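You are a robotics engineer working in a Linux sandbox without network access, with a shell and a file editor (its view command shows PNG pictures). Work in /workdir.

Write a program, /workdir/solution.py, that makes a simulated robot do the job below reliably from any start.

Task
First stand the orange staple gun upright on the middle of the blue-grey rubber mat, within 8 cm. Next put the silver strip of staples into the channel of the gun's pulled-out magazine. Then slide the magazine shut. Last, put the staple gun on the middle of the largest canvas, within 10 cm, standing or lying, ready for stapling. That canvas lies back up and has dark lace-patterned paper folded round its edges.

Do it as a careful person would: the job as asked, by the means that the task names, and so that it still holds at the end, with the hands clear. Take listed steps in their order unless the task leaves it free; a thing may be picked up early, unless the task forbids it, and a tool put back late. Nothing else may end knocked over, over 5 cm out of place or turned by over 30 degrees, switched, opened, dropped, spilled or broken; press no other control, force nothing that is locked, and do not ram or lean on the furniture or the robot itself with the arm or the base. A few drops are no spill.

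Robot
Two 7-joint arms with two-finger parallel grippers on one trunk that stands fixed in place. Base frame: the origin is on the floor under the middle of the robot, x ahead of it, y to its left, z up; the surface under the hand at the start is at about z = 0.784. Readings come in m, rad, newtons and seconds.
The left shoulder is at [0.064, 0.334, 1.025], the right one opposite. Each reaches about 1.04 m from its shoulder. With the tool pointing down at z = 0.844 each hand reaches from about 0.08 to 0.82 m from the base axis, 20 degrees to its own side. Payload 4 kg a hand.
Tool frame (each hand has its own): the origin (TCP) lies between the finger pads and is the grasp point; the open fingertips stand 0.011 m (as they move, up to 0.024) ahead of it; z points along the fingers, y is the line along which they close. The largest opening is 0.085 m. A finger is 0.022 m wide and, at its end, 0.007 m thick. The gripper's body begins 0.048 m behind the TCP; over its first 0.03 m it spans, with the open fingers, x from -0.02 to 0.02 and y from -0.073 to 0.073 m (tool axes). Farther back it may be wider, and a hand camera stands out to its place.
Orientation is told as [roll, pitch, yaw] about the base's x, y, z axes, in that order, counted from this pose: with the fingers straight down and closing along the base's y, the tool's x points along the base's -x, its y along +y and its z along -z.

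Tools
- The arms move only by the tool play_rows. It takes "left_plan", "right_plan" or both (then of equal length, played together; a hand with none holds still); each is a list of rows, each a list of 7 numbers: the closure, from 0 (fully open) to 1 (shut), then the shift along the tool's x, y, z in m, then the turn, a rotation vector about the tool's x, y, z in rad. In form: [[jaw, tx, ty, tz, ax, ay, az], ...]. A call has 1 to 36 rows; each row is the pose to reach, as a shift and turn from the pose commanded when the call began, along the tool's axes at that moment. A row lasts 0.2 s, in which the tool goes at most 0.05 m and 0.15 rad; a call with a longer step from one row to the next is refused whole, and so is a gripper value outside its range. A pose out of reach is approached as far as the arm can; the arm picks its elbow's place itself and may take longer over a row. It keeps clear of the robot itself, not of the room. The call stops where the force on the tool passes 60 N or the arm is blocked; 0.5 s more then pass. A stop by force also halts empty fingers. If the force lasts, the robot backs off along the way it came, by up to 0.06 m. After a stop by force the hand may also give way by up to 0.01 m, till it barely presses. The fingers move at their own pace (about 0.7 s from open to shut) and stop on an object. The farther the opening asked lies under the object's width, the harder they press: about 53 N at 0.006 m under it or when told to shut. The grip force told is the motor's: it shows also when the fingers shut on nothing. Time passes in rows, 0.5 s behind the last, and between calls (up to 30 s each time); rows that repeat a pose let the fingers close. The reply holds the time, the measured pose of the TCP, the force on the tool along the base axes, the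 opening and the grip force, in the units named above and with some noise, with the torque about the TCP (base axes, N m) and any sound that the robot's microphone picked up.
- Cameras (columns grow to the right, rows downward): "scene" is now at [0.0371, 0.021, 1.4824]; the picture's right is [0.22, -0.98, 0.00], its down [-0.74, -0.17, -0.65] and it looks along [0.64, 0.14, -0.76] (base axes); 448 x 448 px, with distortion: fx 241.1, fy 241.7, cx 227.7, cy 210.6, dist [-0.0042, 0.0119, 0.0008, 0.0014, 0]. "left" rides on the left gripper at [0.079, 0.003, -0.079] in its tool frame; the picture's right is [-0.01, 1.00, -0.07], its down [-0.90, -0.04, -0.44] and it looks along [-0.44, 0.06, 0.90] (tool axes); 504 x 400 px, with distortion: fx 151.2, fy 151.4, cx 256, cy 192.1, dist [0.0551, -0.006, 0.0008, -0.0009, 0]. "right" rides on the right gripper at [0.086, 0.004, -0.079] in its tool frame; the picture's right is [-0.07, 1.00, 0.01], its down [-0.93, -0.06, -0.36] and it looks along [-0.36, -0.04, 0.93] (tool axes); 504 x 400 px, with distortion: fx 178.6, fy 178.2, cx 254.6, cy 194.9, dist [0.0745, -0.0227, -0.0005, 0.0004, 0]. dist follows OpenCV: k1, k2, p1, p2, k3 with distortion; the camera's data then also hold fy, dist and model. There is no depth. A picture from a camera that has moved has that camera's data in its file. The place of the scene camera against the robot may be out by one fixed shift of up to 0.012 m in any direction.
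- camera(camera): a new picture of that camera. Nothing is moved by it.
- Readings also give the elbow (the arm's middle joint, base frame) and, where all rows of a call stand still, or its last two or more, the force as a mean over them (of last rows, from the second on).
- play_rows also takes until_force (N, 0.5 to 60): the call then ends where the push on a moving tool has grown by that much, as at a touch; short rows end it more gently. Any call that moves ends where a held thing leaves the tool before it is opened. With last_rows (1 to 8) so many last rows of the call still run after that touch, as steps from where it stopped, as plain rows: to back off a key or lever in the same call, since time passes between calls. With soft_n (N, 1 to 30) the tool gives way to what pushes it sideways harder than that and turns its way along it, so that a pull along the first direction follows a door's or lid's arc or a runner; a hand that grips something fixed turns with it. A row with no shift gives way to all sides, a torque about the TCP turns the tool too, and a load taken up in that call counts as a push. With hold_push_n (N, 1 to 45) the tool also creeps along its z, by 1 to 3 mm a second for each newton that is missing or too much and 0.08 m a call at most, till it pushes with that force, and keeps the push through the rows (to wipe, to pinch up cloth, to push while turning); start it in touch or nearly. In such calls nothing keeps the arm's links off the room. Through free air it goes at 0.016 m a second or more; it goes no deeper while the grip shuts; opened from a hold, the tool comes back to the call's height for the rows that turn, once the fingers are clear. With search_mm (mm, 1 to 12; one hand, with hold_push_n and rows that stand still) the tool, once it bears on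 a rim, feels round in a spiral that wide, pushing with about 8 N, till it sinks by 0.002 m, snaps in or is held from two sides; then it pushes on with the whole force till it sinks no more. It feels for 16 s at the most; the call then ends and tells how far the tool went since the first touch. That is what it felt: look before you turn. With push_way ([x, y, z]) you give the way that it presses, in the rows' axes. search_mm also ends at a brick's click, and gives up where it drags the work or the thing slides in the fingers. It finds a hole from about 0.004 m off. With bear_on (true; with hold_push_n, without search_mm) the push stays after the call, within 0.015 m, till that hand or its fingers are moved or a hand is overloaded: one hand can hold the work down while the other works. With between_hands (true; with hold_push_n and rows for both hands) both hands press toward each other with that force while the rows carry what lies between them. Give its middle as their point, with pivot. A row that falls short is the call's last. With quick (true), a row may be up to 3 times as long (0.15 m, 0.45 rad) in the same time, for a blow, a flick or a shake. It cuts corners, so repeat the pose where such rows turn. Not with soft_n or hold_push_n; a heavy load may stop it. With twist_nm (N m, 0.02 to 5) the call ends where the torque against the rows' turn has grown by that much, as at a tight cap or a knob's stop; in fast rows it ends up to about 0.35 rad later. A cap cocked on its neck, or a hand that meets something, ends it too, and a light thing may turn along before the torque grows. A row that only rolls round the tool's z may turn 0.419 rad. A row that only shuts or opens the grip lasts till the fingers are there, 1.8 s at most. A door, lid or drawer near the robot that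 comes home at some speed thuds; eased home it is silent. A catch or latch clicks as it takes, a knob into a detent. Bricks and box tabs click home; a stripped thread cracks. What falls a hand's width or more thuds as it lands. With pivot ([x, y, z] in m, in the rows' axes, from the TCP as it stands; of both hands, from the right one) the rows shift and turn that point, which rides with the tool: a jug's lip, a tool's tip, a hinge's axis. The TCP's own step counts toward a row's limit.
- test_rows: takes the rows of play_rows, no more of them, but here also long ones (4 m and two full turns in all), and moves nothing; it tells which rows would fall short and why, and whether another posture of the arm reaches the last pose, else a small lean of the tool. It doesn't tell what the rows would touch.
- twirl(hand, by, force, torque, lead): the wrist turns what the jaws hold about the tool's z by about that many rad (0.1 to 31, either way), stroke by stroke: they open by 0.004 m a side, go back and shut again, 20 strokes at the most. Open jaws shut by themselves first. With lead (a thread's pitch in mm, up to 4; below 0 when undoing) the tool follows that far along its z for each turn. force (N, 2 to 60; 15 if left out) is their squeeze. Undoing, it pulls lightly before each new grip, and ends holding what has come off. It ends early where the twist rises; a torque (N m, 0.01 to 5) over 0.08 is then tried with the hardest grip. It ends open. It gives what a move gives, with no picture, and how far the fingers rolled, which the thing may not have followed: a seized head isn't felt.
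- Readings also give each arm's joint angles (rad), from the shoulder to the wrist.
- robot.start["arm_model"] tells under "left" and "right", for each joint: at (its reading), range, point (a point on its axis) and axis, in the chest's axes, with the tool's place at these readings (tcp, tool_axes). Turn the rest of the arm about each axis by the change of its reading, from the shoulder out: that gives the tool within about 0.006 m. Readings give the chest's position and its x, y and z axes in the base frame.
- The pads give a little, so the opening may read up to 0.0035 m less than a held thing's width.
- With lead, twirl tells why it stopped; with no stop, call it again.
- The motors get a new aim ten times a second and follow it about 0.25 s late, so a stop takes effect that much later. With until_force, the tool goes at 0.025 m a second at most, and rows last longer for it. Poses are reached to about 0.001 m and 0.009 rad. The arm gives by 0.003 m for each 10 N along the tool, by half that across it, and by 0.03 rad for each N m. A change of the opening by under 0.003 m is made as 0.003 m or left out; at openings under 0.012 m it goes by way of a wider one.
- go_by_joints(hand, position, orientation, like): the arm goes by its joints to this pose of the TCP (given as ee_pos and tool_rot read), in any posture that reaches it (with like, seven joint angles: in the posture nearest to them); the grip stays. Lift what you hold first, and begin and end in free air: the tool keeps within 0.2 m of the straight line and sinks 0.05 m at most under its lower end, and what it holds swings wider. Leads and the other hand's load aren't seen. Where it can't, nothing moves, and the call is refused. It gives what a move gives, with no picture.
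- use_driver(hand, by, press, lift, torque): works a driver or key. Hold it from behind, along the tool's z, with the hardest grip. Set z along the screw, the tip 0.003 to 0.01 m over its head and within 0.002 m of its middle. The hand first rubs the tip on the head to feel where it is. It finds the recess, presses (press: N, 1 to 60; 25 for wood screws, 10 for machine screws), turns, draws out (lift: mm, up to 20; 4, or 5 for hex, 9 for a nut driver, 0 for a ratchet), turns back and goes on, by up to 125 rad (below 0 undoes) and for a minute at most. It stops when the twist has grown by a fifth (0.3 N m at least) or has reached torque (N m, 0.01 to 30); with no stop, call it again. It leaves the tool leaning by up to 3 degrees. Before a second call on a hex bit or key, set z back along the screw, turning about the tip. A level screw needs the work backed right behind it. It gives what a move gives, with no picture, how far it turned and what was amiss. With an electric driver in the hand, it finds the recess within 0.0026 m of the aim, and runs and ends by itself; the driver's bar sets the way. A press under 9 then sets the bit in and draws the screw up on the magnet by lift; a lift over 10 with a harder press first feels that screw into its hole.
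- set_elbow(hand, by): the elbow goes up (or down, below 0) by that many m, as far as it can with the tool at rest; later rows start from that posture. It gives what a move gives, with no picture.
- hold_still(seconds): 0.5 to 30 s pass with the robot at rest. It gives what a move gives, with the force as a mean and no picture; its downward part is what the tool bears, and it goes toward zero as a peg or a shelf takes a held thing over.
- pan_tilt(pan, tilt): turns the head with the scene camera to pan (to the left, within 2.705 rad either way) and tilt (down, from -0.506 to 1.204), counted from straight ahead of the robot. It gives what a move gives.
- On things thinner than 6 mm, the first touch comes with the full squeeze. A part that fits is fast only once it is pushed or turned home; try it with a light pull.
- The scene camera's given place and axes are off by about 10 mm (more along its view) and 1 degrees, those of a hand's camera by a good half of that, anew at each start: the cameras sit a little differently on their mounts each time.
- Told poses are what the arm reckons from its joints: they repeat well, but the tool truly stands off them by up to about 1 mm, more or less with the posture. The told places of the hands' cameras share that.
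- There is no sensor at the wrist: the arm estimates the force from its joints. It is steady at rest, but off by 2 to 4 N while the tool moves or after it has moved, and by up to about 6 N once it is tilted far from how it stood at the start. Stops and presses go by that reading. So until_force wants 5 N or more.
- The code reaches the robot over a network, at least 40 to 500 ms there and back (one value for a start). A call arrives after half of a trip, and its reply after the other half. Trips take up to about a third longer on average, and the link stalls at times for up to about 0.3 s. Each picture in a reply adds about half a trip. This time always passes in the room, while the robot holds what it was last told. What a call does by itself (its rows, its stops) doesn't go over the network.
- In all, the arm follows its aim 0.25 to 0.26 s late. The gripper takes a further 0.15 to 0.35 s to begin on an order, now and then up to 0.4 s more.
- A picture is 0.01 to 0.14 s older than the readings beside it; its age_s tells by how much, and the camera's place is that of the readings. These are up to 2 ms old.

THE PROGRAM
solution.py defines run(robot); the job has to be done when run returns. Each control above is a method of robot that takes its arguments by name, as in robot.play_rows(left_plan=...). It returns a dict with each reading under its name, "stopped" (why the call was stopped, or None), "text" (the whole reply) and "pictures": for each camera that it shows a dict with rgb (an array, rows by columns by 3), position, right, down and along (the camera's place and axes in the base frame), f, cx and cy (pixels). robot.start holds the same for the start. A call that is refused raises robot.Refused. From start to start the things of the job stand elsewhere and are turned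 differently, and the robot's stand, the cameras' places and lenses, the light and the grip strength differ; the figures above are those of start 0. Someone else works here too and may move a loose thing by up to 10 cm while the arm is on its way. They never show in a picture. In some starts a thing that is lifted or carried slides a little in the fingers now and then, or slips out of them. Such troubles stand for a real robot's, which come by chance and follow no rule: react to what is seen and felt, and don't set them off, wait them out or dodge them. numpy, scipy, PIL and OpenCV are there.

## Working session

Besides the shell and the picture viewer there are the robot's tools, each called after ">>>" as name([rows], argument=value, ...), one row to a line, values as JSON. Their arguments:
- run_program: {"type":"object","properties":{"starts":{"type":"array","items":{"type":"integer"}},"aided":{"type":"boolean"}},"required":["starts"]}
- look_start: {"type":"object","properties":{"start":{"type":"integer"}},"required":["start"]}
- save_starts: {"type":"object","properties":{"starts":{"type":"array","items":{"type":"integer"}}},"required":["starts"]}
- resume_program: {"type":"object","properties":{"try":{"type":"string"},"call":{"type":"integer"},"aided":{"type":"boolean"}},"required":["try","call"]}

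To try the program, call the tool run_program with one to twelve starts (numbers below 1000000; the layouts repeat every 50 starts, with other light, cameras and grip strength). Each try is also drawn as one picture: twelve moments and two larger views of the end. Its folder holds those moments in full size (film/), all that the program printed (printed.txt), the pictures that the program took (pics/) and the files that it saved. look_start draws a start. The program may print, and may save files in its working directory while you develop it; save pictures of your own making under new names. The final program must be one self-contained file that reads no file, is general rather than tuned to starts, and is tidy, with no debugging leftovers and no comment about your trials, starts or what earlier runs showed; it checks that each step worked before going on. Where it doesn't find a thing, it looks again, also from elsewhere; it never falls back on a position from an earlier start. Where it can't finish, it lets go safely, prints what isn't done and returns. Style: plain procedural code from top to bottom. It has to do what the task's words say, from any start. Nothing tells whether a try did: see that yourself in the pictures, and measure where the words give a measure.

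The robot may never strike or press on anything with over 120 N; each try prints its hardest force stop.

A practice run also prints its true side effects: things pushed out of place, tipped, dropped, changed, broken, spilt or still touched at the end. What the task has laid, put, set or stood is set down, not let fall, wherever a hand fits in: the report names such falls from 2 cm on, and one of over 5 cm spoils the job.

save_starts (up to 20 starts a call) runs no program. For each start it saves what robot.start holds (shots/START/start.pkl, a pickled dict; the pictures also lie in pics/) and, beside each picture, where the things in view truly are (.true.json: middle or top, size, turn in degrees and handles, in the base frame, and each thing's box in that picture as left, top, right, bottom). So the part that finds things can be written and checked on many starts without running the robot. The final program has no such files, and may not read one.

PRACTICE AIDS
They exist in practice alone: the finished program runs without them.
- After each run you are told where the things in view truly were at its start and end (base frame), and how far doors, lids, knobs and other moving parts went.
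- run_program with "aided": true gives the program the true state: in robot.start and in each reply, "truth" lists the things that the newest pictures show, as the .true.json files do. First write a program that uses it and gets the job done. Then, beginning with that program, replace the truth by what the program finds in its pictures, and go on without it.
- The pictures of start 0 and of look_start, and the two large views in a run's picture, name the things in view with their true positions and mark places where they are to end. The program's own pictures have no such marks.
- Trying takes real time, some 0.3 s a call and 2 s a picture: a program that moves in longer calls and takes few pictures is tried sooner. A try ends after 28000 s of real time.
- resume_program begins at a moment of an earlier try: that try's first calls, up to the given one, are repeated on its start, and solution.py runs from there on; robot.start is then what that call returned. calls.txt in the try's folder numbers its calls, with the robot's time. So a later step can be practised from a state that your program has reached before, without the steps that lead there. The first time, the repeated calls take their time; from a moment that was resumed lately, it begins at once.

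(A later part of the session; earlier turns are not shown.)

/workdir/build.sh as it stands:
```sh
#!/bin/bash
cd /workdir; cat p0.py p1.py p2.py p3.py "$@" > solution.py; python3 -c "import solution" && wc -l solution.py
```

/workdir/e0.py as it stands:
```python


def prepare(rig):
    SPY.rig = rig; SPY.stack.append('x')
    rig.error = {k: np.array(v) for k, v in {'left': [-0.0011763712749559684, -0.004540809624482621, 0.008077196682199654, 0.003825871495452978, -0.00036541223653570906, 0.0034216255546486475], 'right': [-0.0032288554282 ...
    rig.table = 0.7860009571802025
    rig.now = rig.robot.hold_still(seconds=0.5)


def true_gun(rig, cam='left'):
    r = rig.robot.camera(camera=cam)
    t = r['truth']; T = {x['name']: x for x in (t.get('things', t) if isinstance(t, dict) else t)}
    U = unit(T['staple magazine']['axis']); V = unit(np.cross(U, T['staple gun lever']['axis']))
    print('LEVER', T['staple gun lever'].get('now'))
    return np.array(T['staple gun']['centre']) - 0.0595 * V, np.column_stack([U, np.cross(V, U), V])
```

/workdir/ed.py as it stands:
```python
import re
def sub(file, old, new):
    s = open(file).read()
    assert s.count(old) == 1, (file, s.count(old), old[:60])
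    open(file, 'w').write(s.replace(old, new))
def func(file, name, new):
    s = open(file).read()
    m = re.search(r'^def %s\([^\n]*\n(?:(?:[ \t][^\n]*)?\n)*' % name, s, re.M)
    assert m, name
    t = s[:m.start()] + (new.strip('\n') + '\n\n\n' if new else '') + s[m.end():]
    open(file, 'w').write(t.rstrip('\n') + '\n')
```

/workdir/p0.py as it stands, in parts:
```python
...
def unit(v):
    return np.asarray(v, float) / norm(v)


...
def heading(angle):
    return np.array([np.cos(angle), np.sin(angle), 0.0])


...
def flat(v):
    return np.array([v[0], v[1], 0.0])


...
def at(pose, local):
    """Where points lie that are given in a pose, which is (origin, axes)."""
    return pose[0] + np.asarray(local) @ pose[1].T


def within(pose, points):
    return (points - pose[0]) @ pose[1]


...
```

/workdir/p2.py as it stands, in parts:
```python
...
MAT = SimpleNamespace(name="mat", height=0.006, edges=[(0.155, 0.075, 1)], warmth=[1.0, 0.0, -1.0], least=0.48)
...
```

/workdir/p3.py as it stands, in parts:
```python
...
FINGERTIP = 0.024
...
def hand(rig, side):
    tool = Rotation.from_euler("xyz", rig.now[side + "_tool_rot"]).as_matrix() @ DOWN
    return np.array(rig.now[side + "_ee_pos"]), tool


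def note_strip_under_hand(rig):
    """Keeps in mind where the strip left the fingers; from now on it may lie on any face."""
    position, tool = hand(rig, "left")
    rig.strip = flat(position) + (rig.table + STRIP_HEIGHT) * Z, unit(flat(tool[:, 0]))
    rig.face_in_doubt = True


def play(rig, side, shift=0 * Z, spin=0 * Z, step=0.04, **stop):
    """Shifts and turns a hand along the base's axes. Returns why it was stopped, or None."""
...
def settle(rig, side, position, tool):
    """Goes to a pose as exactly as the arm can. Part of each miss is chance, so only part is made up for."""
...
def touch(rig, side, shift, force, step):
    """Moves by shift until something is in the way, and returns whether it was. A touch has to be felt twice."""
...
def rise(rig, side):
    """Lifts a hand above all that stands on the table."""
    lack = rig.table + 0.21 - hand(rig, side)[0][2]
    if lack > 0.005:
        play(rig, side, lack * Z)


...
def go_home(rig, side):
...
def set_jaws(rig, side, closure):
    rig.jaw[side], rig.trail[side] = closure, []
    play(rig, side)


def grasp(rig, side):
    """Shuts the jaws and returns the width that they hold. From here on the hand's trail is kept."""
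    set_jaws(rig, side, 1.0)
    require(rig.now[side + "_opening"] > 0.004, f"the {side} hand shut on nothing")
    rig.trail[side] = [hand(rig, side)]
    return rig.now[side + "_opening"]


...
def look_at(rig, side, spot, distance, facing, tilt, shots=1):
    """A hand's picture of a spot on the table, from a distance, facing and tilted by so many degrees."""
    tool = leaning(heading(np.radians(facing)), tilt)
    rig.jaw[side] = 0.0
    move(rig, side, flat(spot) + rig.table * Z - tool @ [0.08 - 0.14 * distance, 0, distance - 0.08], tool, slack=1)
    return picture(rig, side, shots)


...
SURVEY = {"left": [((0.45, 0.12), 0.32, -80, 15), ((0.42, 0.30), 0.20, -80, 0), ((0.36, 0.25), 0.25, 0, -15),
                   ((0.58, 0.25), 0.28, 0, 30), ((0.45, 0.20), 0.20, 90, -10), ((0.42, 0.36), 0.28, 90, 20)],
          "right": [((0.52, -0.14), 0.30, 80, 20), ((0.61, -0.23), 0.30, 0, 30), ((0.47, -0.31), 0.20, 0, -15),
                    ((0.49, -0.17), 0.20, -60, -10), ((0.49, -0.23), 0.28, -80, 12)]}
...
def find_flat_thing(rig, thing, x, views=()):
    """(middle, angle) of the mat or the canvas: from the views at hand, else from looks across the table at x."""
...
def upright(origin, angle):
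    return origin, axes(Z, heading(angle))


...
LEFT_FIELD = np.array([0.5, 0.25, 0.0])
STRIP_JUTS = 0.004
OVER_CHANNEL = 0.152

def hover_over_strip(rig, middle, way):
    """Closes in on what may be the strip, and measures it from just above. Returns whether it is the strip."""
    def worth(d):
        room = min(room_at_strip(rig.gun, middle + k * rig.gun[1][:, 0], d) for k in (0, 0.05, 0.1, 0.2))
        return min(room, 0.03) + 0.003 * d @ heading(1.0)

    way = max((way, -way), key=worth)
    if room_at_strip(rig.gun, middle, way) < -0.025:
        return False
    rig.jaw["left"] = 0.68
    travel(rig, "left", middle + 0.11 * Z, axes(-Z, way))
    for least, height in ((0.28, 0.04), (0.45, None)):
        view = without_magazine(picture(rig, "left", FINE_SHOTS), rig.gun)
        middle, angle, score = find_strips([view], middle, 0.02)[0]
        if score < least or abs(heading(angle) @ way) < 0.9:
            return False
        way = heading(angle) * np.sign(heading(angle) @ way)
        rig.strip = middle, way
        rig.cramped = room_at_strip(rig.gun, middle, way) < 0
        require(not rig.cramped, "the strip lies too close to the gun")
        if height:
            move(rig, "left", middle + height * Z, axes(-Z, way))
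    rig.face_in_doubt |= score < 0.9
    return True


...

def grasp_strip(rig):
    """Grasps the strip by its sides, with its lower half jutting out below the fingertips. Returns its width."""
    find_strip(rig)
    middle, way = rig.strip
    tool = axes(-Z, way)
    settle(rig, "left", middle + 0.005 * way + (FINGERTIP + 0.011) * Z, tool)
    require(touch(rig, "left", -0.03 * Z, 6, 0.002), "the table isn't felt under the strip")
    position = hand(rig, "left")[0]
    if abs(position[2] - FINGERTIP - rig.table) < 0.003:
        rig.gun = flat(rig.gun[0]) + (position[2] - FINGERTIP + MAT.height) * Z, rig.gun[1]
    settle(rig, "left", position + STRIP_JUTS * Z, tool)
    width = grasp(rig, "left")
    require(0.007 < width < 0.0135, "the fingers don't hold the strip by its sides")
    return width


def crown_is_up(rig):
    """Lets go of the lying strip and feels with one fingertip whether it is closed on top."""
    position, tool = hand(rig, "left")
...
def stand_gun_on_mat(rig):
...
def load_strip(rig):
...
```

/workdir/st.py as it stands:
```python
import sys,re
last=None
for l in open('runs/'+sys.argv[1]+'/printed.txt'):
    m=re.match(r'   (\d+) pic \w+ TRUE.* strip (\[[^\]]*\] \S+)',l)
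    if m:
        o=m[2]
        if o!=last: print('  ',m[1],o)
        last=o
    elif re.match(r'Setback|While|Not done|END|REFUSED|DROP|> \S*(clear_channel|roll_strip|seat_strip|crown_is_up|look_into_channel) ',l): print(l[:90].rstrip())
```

```bash
cd /workdir && cat > /tmp/e.py <<'EOF'
from ed import sub
sub('p3.py','''    settle(rig, "left", position + STRIP_JUTS * Z, tool)
    width = grasp(rig, "left")
''','''    settle(rig, "left", position + STRIP_JUTS * Z, tool)
    set_jaws(rig, "left", 1.0)
    if rig.now["left_opening"] < 0.004:
        # Where a fingertip has felt the mat's edge in place of the table, the strip lies lower.
        set_jaws(rig, "left", ROUND_STRIP)
        settle(rig, "left", position + 0.0005 * Z, tool)
    width = grasp(rig, "left")
''')
sub('p3.py','''    rig.jaw["left"] = 0.68
''','''    rig.jaw["left"] = ROUND_STRIP
''')
sub('p3.py','''STRIP_JUTS = 0.004
''','''ROUND_STRIP = 0.68
STRIP_JUTS = 0.004
''')
EOF
PYTHONPATH=. python3 /tmp/e.py
cat > e15.py <<'EOF'

def do_job(rig):
    if not rig.views:
        prepare(rig)
        rise(rig, 'left'); go_home(rig, 'left')
        rig.views = [look_at(rig, 'left', *l) for l in SURVEY['left']]
        rig.gun = upright(np.array([0.37, -0.083, rig.table + 0.006]), np.radians(99.5))
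        rig.strip = np.array([0.449, 0.032, rig.table + 0.008]), heading(2.55)
        rig.face_in_doubt = True
        go_home(rig, 'left')
        rig.mat = find_flat_thing(rig, MAT, 0.47, rig.views)
    stand_gun_on_mat(rig)
    load_strip(rig)
_fs = find_strip
def find_strip(rig):
    _fs(rig)
    if norm(rig.strip[0][:2] - [0.449, 0.032]) < 0.005:
        rig.strip = rig.strip[0] + 0.008 * heading(-0.6), rig.strip[1]
EOF
./build.sh dbg.py e0.py e15.py; grep -n "" runs/060_start20304/calls.txt | sed -n 252,260p
```

```text
1447 solution.py
252:252 414.2 s hold_still
253:253 414.3 s camera
254:254 414.5 s camera
255:255 414.8 s camera
256:256 415.0 s camera
257:257 417.7 s play_rows
258:258 422.9 s play_rows
259:259 424.3 s play_rows
260:260 425.5 s hold_still
```

>>> resume_program(try="060_start20304", call=257, aided=true)

```text
start 20304: the program ran to its end; ended at 634 s after 159 calls; force stops 0; side effects: none; picture: runs/061_start20304/film.png
truly, at the start (base frame, m): staple gun middle [0.503, -0.289, 0.801], turned 161.0 degrees; iron rest top [0.353, -0.088, 0.791], turned 101.0 degrees; strip of staples middle [0.472, 0.324, 0.79], turned 43.0 degrees; staple channel top [0.456, -0.14, 0.804], turned 161.0 degrees; staple magazine middle [0.462, -0.123, 0.804], slid to 0.0948 (shut 0.0, open 0.095); large canvas middle [0.833, 0.012, 0.794], turned -63.0 degrees; staple gun lever middle [0.58, -0.288, 0.799], turned to -0.0 degrees (shut 0.0, open 27.0); silicone iron rest middle [0.353, -0.088, 0.789], turned 101.0 degrees; staple lifter middle [0.596, 0.425, 0.797], turned -2.0 degrees
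truly, at the end (base frame, m): staple gun middle [0.37, -0.084, 0.851], turned 10.0 degrees; iron rest top [0.353, -0.088, 0.791], turned 101.0 degrees; strip of staples middle [0.344, 0.062, 0.799], turned -169.0 degrees; staple channel top [0.345, 0.06, 0.795], turned 10.0 degrees; staple magazine middle [0.342, 0.077, 0.8], slid to 0.0949 (shut 0.0, open 0.095); large canvas middle [0.833, 0.012, 0.794], turned -63.0 degrees; staple gun lever middle [0.369, -0.078, 0.928], turned to -0.0 degrees (shut 0.0, open 27.0); silicone iron rest middle [0.353, -0.088, 0.789], turned 101.0 degrees; staple lifter middle [0.596, 0.425, 0.797], turned -2.0 degrees
truly, parts that move: staple magazine slides from 0 (shut) to 95 (open) mm: 94.8 at the start, 94.5 to 94.9 on the way, 94.9 at the end; staple gun lever turns from 0 (shut) to 27 (open) degrees: -0 at the start, -0 to -0 on the way, -0 at the end
```

```bash
cd /workdir && grep -v " pic " runs/061_start20304/printed.txt | awk '/take_strip\/find_strip/{p=1} p' | cut -c1-110 | head -90; python3 st.py 061_start20304
```

```text
> take_strip/find_strip None 5.8s
   51 play_r L t502 [0.4604, 0.0244, 0.8287] F[-0.9, 1.3, 0.3] o0.0272/0 q[ 0.5   0.72 -0.24  1.6   0.21  0.86
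   52 play_r L t504 [0.4606, 0.0246, 0.8158] F[-1.2, 1.9, 1.4] o0.0272/0 q[ 0.51  0.74 -0.23  1.61  0.22  0.83
   53 play_r L t506 [0.4605, 0.0247, 0.8157] F[-1.8, 2.5, 2.2] o0.0272/0 q[ 0.51  0.74 -0.23  1.61  0.22  0.83
   54 play_r L t507 [0.4606, 0.024, 0.8192] F[-0.8, 1.6, 0.2] o0.0272/0 q[ 0.5   0.73 -0.24  1.61  0.21  0.83 
   55 play_r L t507 [0.4604, 0.0246, 0.8202] F[-1.1, 1.9, 0.3] o0.0272/0 q[ 0.5   0.73 -0.24  1.61  0.21  0.83
   56 play_r L t508 [0.4604, 0.0246, 0.8201] F[-1.1, 1.9, 0.2] o0.0272/0 q[ 0.5   0.73 -0.24  1.61  0.21  0.83
   57 play_r L t509 [0.4603, 0.0248, 0.8191] F[-1.0, 1.1, 0.3] o0.0272/0 q[ 0.5   0.73 -0.24  1.61  0.21  0.83
   58 play_r L t510 [0.4602, 0.0248, 0.8203] F[-0.6, 0.3, -0.2] o0.0272/0 q[ 0.5   0.73 -0.24  1.61  0.21  0.8
   59 play_r L t511 [0.4602, 0.0247, 0.8203] F[-0.6, 0.3, -0.1] o0.0000/55 q[ 0.5   0.73 -0.24  1.61  0.21  0.
   60 play_r L t512 [0.4602, 0.0247, 0.8203] F[-0.6, 0.3, -0.1] o0.0269/0 q[ 0.5   0.73 -0.24  1.61  0.21  0.8
   61 play_r L t513 [0.4607, 0.0244, 0.816] F[-1.0, 0.3, 0.9] o0.0269/0 q[ 0.5   0.73 -0.23  1.61  0.21  0.82 
   62 play_r L t514 [0.4607, 0.0245, 0.8161] F[-1.1, 0.2, 0.9] o0.0269/0 q[ 0.5   0.73 -0.23  1.61  0.21  0.82
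   63 play_r L t515 [0.4611, 0.0251, 0.8181] F[-1.2, -0.3, 4.6] o0.0000/68 q[ 0.5   0.73 -0.24  1.61  0.21  0.
Setback while standing the gun on the mat: the left hand shut on nothing
   64 play_r L t517 [0.4616, 0.025, 0.8181] F[-0.8, 0.2, 5.0] o0.0198/1 q[ 0.5   0.73 -0.23  1.61  0.21  0.82 
   65 play_r L t518 [0.4607, 0.0251, 0.876] F[-1.4, 2.2, 1.4] o0.0198/0 q[ 0.49  0.64 -0.26  1.56  0.18  0.96 
   66 play_r L t520 [0.4608, 0.0251, 0.9958] F[0.4, 1.4, 0.9] o0.0198/0 q[ 0.48  0.52 -0.28  1.35  0.14  1.29 
   67 go_by_ L t523 [0.3296, 0.5202, 1.0202] F[-0.1, 1.2, 0.7] o0.0198/0 q[-0.06  0.08  0.61  1.87 -0.05  1.2 
> x/let_go None 0.0s
> x/let_go None 0.0s
> x/let_go None 0.0s
> x/let_go None 0.0s
   68 play_r R t526 [0.1766, -0.2019, 1.0586] F[-0.3, -1.8, 0.5] o0.0851/0 q[ 0.3  -0.57 -0.01  2.23 -0.29  1.
> find_gun/search_gun (([ 0.3712 -0.0843  0.7905] rpy[-0.4 -0.3 99.5]) 0.8550) 0.4s
> x/find_gun view 0.4s
> follow/find_rectangle ([ 0.354 -0.088  0.792] 0.1745 0.5275) 0.5s
> follow/find_rectangle ([ 0.354 -0.088  0.792] 0.1745 0.5275) 0.6s
> x/follow ([ 0.354 -0.088  0.792] 0.2094) 1.1s
   71 go_by_ R t532 [0.4201, -0.3405, 1.0195] F[-0.2, -1.1, -0.6] o0.0851/0 q[ 0.02  0.16  0.06  1.78 -0.01  1
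   72 play_r L t536 [0.3336, 0.121, 0.997] F[0.0, 2.3, 0.7] o0.0851/0 q[ 0.78  0.14  0.15  1.88 -0.02  1.13 -2
   73 play_r L t537 [0.3354, 0.1224, 0.9916] F[-1.3, 1.1, 0.8] o0.0851/0 q[ 0.77  0.15  0.15  1.89 -0.03  1.11
> fit look_into_channel (([ 0.3703 -0.0821  0.791 ] rpy[-0.4 -0.3 99.5]) 0.8524) guess ([ 0.3712 -0.0843  0.79
   76 play_r L t540 [0.3429, 0.081, 0.8713] F[-0.4, 1.9, 1.7] o0.0851/0 q[ 0.81  0.4   0.12  2.   -0.07  0.75 
> fit look_into_channel (([ 0.3698 -0.0824  0.7923] rpy[ 0.  -0.  99.4]) 0.9684) guess ([ 0.3703 -0.0821  0.79
> look_into_channel/centre_on_channel (([ 0.3706 -0.0823  0.792 ] rpy[ 0.   0.  99.7]) 2.6753) 0.4s
> look_into_channel/channel_end 0.1910 0.0s
> look_into_channel/speckle_in_channel 0.0017590523 0.0s
> x/look_into_channel False 0.7s
   82 play_r L t544 [0.3423, 0.0804, 0.9966] F[-0.5, 1.8, 0.0] o0.0269/0 q[ 0.84  0.22  0.14  1.78 -0.03  1.15
   83 play_r L t549 [0.4571, 0.0278, 0.9954] F[-1.6, 2.2, -0.2] o0.0269/0 q[ 0.47  0.51 -0.29  1.37  0.14  1.2
   84 play_r L t550 [0.4564, 0.0274, 0.9036] F[-0.7, 1.5, 1.6] o0.0269/0 q[ 0.48  0.6  -0.27  1.53  0.17  1.03
> hover_over_strip/find_strips (([0.4564 0.0403 0.794 ] 2.6529 0.5926)) 2.7s
   90 play_r L t556 [0.456, 0.0399, 0.8335] F[-0.5, 0.8, 0.9] o0.0269/0 q[ 0.5   0.68 -0.2   1.64  0.18  0.84 
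> hover_over_strip/find_strips (([0.462  0.0355 0.794 ] 2.5482 1.0451)) 2.8s
> find_strip/hover_over_strip True 5.7s
> take_strip/find_strip None 5.7s
   96 play_r L t562 [0.4667, 0.0333, 0.829] F[-1.0, 1.0, 1.6] o0.0269/0 q[ 0.48  0.71 -0.24  1.6   0.2   0.85 
   97 play_r L t562 [0.4665, 0.0331, 0.8289] F[-0.7, 0.9, 1.3] o0.0269/0 q[ 0.48  0.71 -0.24  1.6   0.2   0.85
   98 play_r L t563 [0.4654, 0.032, 0.829] F[-1.0, 0.9, 1.8] o0.0269/0 q[ 0.48  0.71 -0.24  1.6   0.2   0.85 -
   99 play_r L t564 [0.4667, 0.033, 0.829] F[-1.4, 0.8, 1.6] o0.0269/0 q[ 0.49  0.71 -0.23  1.6   0.2   0.86 -
   100 play_r L t565 [0.4666, 0.0328, 0.8291] F[-1.1, 1.4, 1.4] o0.0269/0 q[ 0.49  0.71 -0.23  1.6   0.21  0.8
   101 play_r L t568 [0.4662, 0.033, 0.8101] F[-0.3, 1.3, 2.7] o0.0269/0 q[ 0.49  0.74 -0.22  1.61  0.21  0.82
   102 play_r L t570 [0.4663, 0.0329, 0.8101] F[0.3, 1.1, 2.6] o0.0269/0 q[ 0.49  0.74 -0.22  1.61  0.21  0.82
   103 play_r L t571 [0.4662, 0.0327, 0.8143] F[-0.2, 1.4, 1.4] o0.0269/0 q[ 0.48  0.74 -0.23  1.61  0.21  0.8
   104 play_r L t572 [0.4664, 0.0327, 0.8143] F[-0.2, 1.4, 1.4] o0.0115/78 q[ 0.48  0.74 -0.23  1.61  0.21  0.
   105 play_r L t573 [0.4664, 0.0327, 0.8143] F[-0.2, 1.5, 1.4] o0.0115/78 q[ 0.48  0.74 -0.23  1.61  0.21  0.
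   106 play_r L t574 [0.4664, 0.0327, 0.8143] F[-0.2, 1.4, 1.3] o0.0179/0 q[ 0.48  0.74 -0.23  1.61  0.21  0.8
   107 play_r L t575 [0.466, 0.0329, 0.8231] F[0.0, 2.2, 2.7] o0.0179/0 q[ 0.48  0.72 -0.23  1.61  0.2   0.83 
   108 play_r L t576 [0.4597, 0.0225, 0.823] F[0.6, 1.5, 0.4] o0.0179/0 q[ 0.51  0.72 -0.23  1.6   0.2   0.84 
   109 play_r L t579 [0.4601, 0.0218, 0.8184] F[-0.8, 1.7, 1.3] o0.0179/0 q[ 0.51  0.73 -0.23  1.61  0.2   0.8
   110 play_r L t580 [0.4601, 0.0219, 0.8184] F[-0.5, 0.7, 1.4] o0.0179/0 q[ 0.51  0.73 -0.23  1.61  0.2   0.8
> take_strip/crown_is_up True 0.0s
   111 play_r L t582 [0.459, 0.0223, 0.9962] F[-0.8, 1.2, 1.0] o0.0272/0 q[ 0.49  0.52 -0.27  1.35  0.13  1.29
   112 play_r L t583 [0.4622, 0.035, 0.9951] F[0.0, 0.8, 0.8] o0.0272/0 q[ 0.47  0.51 -0.26  1.37  0.14  1.29 
   113 play_r L t584 [0.4621, 0.0353, 0.9044] F[-0.5, 0.9, 1.3] o0.0272/0 q[ 0.47  0.6  -0.25  1.53  0.16  1.0
> hover_over_strip/find_strips (([0.4548 0.0395 0.794 ] 2.6878 0.8337)) 2.9s
   119 play_r L t590 [0.4551, 0.0397, 0.8339] F[-1.4, 0.7, 1.8] o0.0272/0 q[ 0.51  0.68 -0.19  1.65  0.16  0.8
> hover_over_strip/find_strips (([0.4548 0.0395 0.794 ] 2.5831 1.1474)) 2.8s
> find_strip/hover_over_strip True 6.0s
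> take_strip/find_strip None 6.0s
   125 play_r L t596 [0.4588, 0.037, 0.8289] F[-0.1, 0.6, 0.5] o0.0272/0 q[ 0.5   0.7  -0.21  1.63  0.19  0.83
   126 play_r L t599 [0.4594, 0.0368, 0.81] F[-1.0, 1.8, 2.2] o0.0272/0 q[ 0.5   0.73 -0.2   1.65  0.2   0.79 
   127 play_r L t600 [0.4594, 0.0368, 0.81] F[-0.4, 2.1, 2.6] o0.0272/0 q[ 0.5   0.73 -0.2   1.65  0.2   0.79 
   128 play_r L t601 [0.4589, 0.037, 0.8147] F[-1.1, 1.6, 1.4] o0.0272/0 q[ 0.5   0.72 -0.21  1.65  0.2   0.8 
   129 play_r L t602 [0.459, 0.0369, 0.8132] F[-1.0, 1.3, 1.2] o0.0272/0 q[ 0.5   0.72 -0.21  1.64  0.19  0.8 
   130 play_r L t603 [0.4594, 0.0369, 0.8136] F[-1.2, 1.6, 0.8] o0.0272/0 q[ 0.5   0.72 -0.21  1.65  0.19  0.7
   131 play_r L t604 [0.4592, 0.0365, 0.8134] F[-1.2, 1.5, 1.0] o0.0272/0 q[ 0.5   0.72 -0.21  1.64  0.19  0.7
   132 play_r L t605 [0.4594, 0.0366, 0.8145] F[-0.7, 1.3, 0.9] o0.0272/0 q[ 0.5   0.72 -0.21  1.64  0.19  0.8
   133 play_r L t606 [0.4593, 0.0366, 0.8145] F[-0.7, 1.4, 1.0] o0.0115/78 q[ 0.5   0.72 -0.21  1.64  0.19  0.
   134 play_r L t607 [0.4593, 0.0366, 0.8145] F[-0.7, 1.4, 0.9] o0.0115/78 q[ 0.5   0.72 -0.21  1.64  0.19  0.
   135 play_r L t608 [0.4597, 0.0371, 0.8531] F[1.0, 1.5, 2.0] o0.0115/78 q[ 0.49  0.66 -0.22  1.61  0.17  0.8
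   136 play_r L t610 [0.437, 0.1721, 0.8535] F[-1.0, 0.9, 0.9] o0.0115/78 q[ 0.22  0.51 -0.24  1.91  0.17  0.7
> x/take_strip True 11.7s
   137 play_r L t614 [0.3304, 0.1538, 0.8536] F[-1.0, 1.7, 0.7] o0.0112/77 q[ 0.88  0.36  0.39  2.2  -0.23  0.
   138 play_r L t616 [0.3451, 0.0678, 0.853] F[-0.3, 2.5, 2.4] o0.0112/77 q[ 1.01  0.47  0.37  2.   -0.25  0.7
> seat_strip/centre_on_channel (([ 0.37   -0.0824  0.792 ] rpy[ 0.   0.  99.7]) 2.2426) 0.0s
   144 play_r L t619 [0.3445, 0.0678, 0.833] F[-2.5, 1.3, 2.0] o0.0112/77 q[ 1.    0.51  0.35  2.02 -0.28  0.6
   145 play_r L t620 [0.3444, 0.0677, 0.8335] F[-2.5, 1.2, 1.9] o0.0112/78 q[ 1.    0.51  0.35  2.02 -0.28  0.
   146 play_r L t622 [0.3442, 0.0679, 0.8277] F[-2.4, 2.4, 1.4] o0.0112/78 q[ 1.    0.52  0.35  2.02 -0.28  0.
   5 [0.449, 0.032, 0.79] 55.0/0
> x/look_into_channel False 0.6s
Setback while standing the gun on the mat: the left hand shut on nothing
   70 [0.455, 0.04, 0.79] 54.0/0
> x/look_into_channel False 0.7s
> take_strip/crown_is_up True 0.0s
   115 [0.455, 0.04, 0.79] 56.0/0
   140 [0.346, 0.062, 0.829] -170.0/0
> x/seat_strip None 0.1s
   153 [0.344, 0.062, 0.799] -169.0/0
> x/look_into_channel True 0.5s
END t 632.6 calls 159
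```

```bash
cd /workdir && cp old/v8/p3.py p3.py && cat > /tmp/e.py <<'EOF'
from ed import sub
sub('p3.py','''    if abs(position[2] - FINGERTIP - rig.table) < 0.003:
        rig.gun = flat(rig.gun[0]) + (position[2] - FINGERTIP + MAT.height) * Z, rig.gun[1]
    settle(rig, "left", position + STRIP_JUTS * Z, tool)
    width = grasp(rig, "left")
''','''    on_bare_table = abs(position[2] - FINGERTIP - rig.table) < 0.003
    if on_bare_table:
        rig.gun = flat(rig.gun[0]) + (position[2] - FINGERTIP + MAT.height) * Z, rig.gun[1]
    settle(rig, "left", position + STRIP_JUTS * Z, tool)
    set_jaws(rig, "left", 1.0)
    if rig.now["left_opening"] < 0.004 and not on_bare_table:
        drag_from_mat(rig)
    width = grasp(rig, "left")
''')
sub('p3.py','''def grasp_strip(rig):
''','''def drag_from_mat(rig):
    """Draws the strip under the shut fingertips away from the mat's edge, which keeps the fingers too high."""
    mat, position = upright(*rig.mat), hand(rig, "left")[0]
    away = unit(flat(position - at(mat, np.clip(within(mat, position)[0], -0.08, 0.08) * X)))
    touch(rig, "left", -0.01 * Z, 6, 0.002)
    for shift in (-0.001 * Z, 0.025 * away, 0.01 * Z):
        play(rig, "left", shift, step=0.005)
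    note_strip_under_hand(rig)


def grasp_strip(rig):
''')
EOF
PYTHONPATH=. python3 /tmp/e.py; ./build.sh dbg.py e0.py e15.py
```

```text
1455 solution.py
```

>>> resume_program(try="060_start20304", call=257, aided=true)

```text
start 20304: the program ran to its end; ended at 636 s after 168 calls; force stops 0; side effects: none; picture: runs/062_start20304/film.png
truly, at the start (base frame, m): staple gun middle [0.503, -0.289, 0.801], turned 161.0 degrees; iron rest top [0.353, -0.088, 0.791], turned 101.0 degrees; strip of staples middle [0.472, 0.324, 0.79], turned 43.0 degrees; staple channel top [0.456, -0.14, 0.804], turned 161.0 degrees; staple magazine middle [0.462, -0.123, 0.804], slid to 0.0948 (shut 0.0, open 0.095); large canvas middle [0.833, 0.012, 0.794], turned -63.0 degrees; staple gun lever middle [0.58, -0.288, 0.799], turned to -0.0 degrees (shut 0.0, open 27.0); silicone iron rest middle [0.353, -0.088, 0.789], turned 101.0 degrees; staple lifter middle [0.596, 0.425, 0.797], turned -2.0 degrees
truly, at the end (base frame, m): staple gun middle [0.37, -0.084, 0.851], turned 10.0 degrees; iron rest top [0.353, -0.089, 0.791], turned 101.0 degrees; strip of staples middle [0.347, 0.047, 0.799], turned 9.0 degrees; staple channel top [0.345, 0.06, 0.795], turned 10.0 degrees; staple magazine middle [0.343, 0.077, 0.8], slid to 0.0947 (shut 0.0, open 0.095); large canvas middle [0.833, 0.012, 0.794], turned -63.0 degrees; staple gun lever middle [0.369, -0.078, 0.928], turned to -0.0 degrees (shut 0.0, open 27.0); silicone iron rest middle [0.353, -0.089, 0.789], turned 101.0 degrees; staple lifter middle [0.596, 0.425, 0.797], turned -2.0 degrees
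truly, parts that move: staple magazine slides from 0 (shut) to 95 (open) mm: 94.8 at the start, 94.7 to 94.9 on the way, 94.7 at the end; staple gun lever turns from 0 (shut) to 27 (open) degrees: -0 at the start, -0 to -0 on the way, -0 at the end
```

```bash
cd /workdir && grep -v " pic " runs/062_start20304/printed.txt | awk '/take_strip\/find_strip/{p=1} p' | cut -c1-100 | head -24; python3 st.py 062_start20304
```

```text
> take_strip/find_strip None 4.8s
   51 play_r L t501 [0.4603, 0.0247, 0.8287] F[-1.1, 1.1, 1.4] o0.0275/0 q[ 0.49  0.71 -0.25  1.6   
   52 play_r L t503 [0.4603, 0.0245, 0.8157] F[-0.4, 2.3, 1.8] o0.0275/0 q[ 0.5   0.73 -0.24  1.61  
   53 play_r L t505 [0.4602, 0.0244, 0.8157] F[-0.4, 2.3, 1.5] o0.0275/0 q[ 0.5   0.73 -0.24  1.61  
   54 play_r L t506 [0.4607, 0.0248, 0.8192] F[-0.7, 2.2, 1.7] o0.0275/0 q[ 0.5   0.73 -0.24  1.6   
   55 play_r L t506 [0.4606, 0.0247, 0.8191] F[-0.6, 2.1, 1.7] o0.0275/0 q[ 0.5   0.73 -0.24  1.6   
   56 play_r L t507 [0.4596, 0.0244, 0.8205] F[-0.6, 1.8, 1.8] o0.0275/0 q[ 0.5   0.73 -0.24  1.61  
   57 play_r L t508 [0.4607, 0.0246, 0.8198] F[0.0, 2.3, 0.6] o0.0275/0 q[ 0.5   0.73 -0.24  1.61  0
   58 play_r L t509 [0.4602, 0.0244, 0.8197] F[0.0, 1.3, 0.9] o0.0275/0 q[ 0.5   0.73 -0.24  1.61  0
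   59 play_r L t510 [0.4603, 0.0246, 0.8194] F[-0.1, 1.2, 0.7] o0.0000/63 q[ 0.5   0.73 -0.24  1.61 
   60 play_r L t512 [0.4603, 0.024, 0.8179] F[-0.5, 1.0, 2.4] o0.0000/68 q[ 0.5   0.73 -0.24  1.61  
   61 play_r L t513 [0.4603, 0.024, 0.8179] F[-0.9, 1.1, 2.3] o0.0000/68 q[ 0.5   0.73 -0.24  1.61  
   62 play_r L t514 [0.4604, 0.0241, 0.8179] F[-1.0, 1.3, 3.7] o0.0000/68 q[ 0.5   0.73 -0.24  1.61 
   63 play_r L t516 [0.4669, 0.0478, 0.818] F[-0.3, 0.3, 3.3] o0.0000/68 q[ 0.45  0.72 -0.25  1.64  
   64 play_r L t517 [0.4664, 0.0482, 0.8268] F[-0.4, -0.1, 1.2] o0.0000/62 q[ 0.44  0.7  -0.25  1.64
   65 play_r L t518 [0.4663, 0.0481, 0.8265] F[-0.3, -0.2, 1.2] o0.0000/62 q[ 0.44  0.7  -0.25  1.64
Setback while standing the gun on the mat: the left hand shut on nothing
   66 play_r L t519 [0.4663, 0.0481, 0.8265] F[-0.4, -0.2, 1.2] o0.0198/0 q[ 0.44  0.7  -0.25  1.64 
   67 play_r L t521 [0.4667, 0.0481, 0.8873] F[0.6, 1.9, 0.3] o0.0198/0 q[ 0.43  0.61 -0.27  1.57  0
   68 play_r L t522 [0.4669, 0.0479, 0.996] F[-0.8, 1.2, -0.3] o0.0198/0 q[ 0.42  0.5  -0.29  1.38  
   69 go_by_ L t526 [0.3299, 0.5207, 1.0201] F[-0.8, 1.7, 1.3] o0.0198/0 q[-0.06  0.09  0.62  1.87 -
> x/let_go None 0.0s
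> x/let_go None 0.0s
> x/let_go None 0.0s
   5 [0.449, 0.032, 0.79] 55.0/0
> x/look_into_channel False 0.5s
Setback while standing the gun on the mat: the left hand shut on nothing
   72 [0.456, 0.056, 0.79] 55.0/0
> x/look_into_channel False 0.6s
> take_strip/crown_is_up True 0.0s
   117 [0.455, 0.055, 0.79] 56.0/0
   146 [0.349, 0.048, 0.831] 10.0/0
> x/seat_strip None 0.1s
   162 [0.347, 0.047, 0.799] 9.0/0
> x/look_into_channel True 0.5s
END t 634.8 calls 168
```

```bash
cd /workdir && mkdir -p old/v9 && cp p0.py p1.py p2.py p3.py old/v9/ && ./build.sh dbg.py && df -h /workdir | tail -1
```

```text
1421 solution.py
/dev/vda        252G  8.5G   73G  11% /
```

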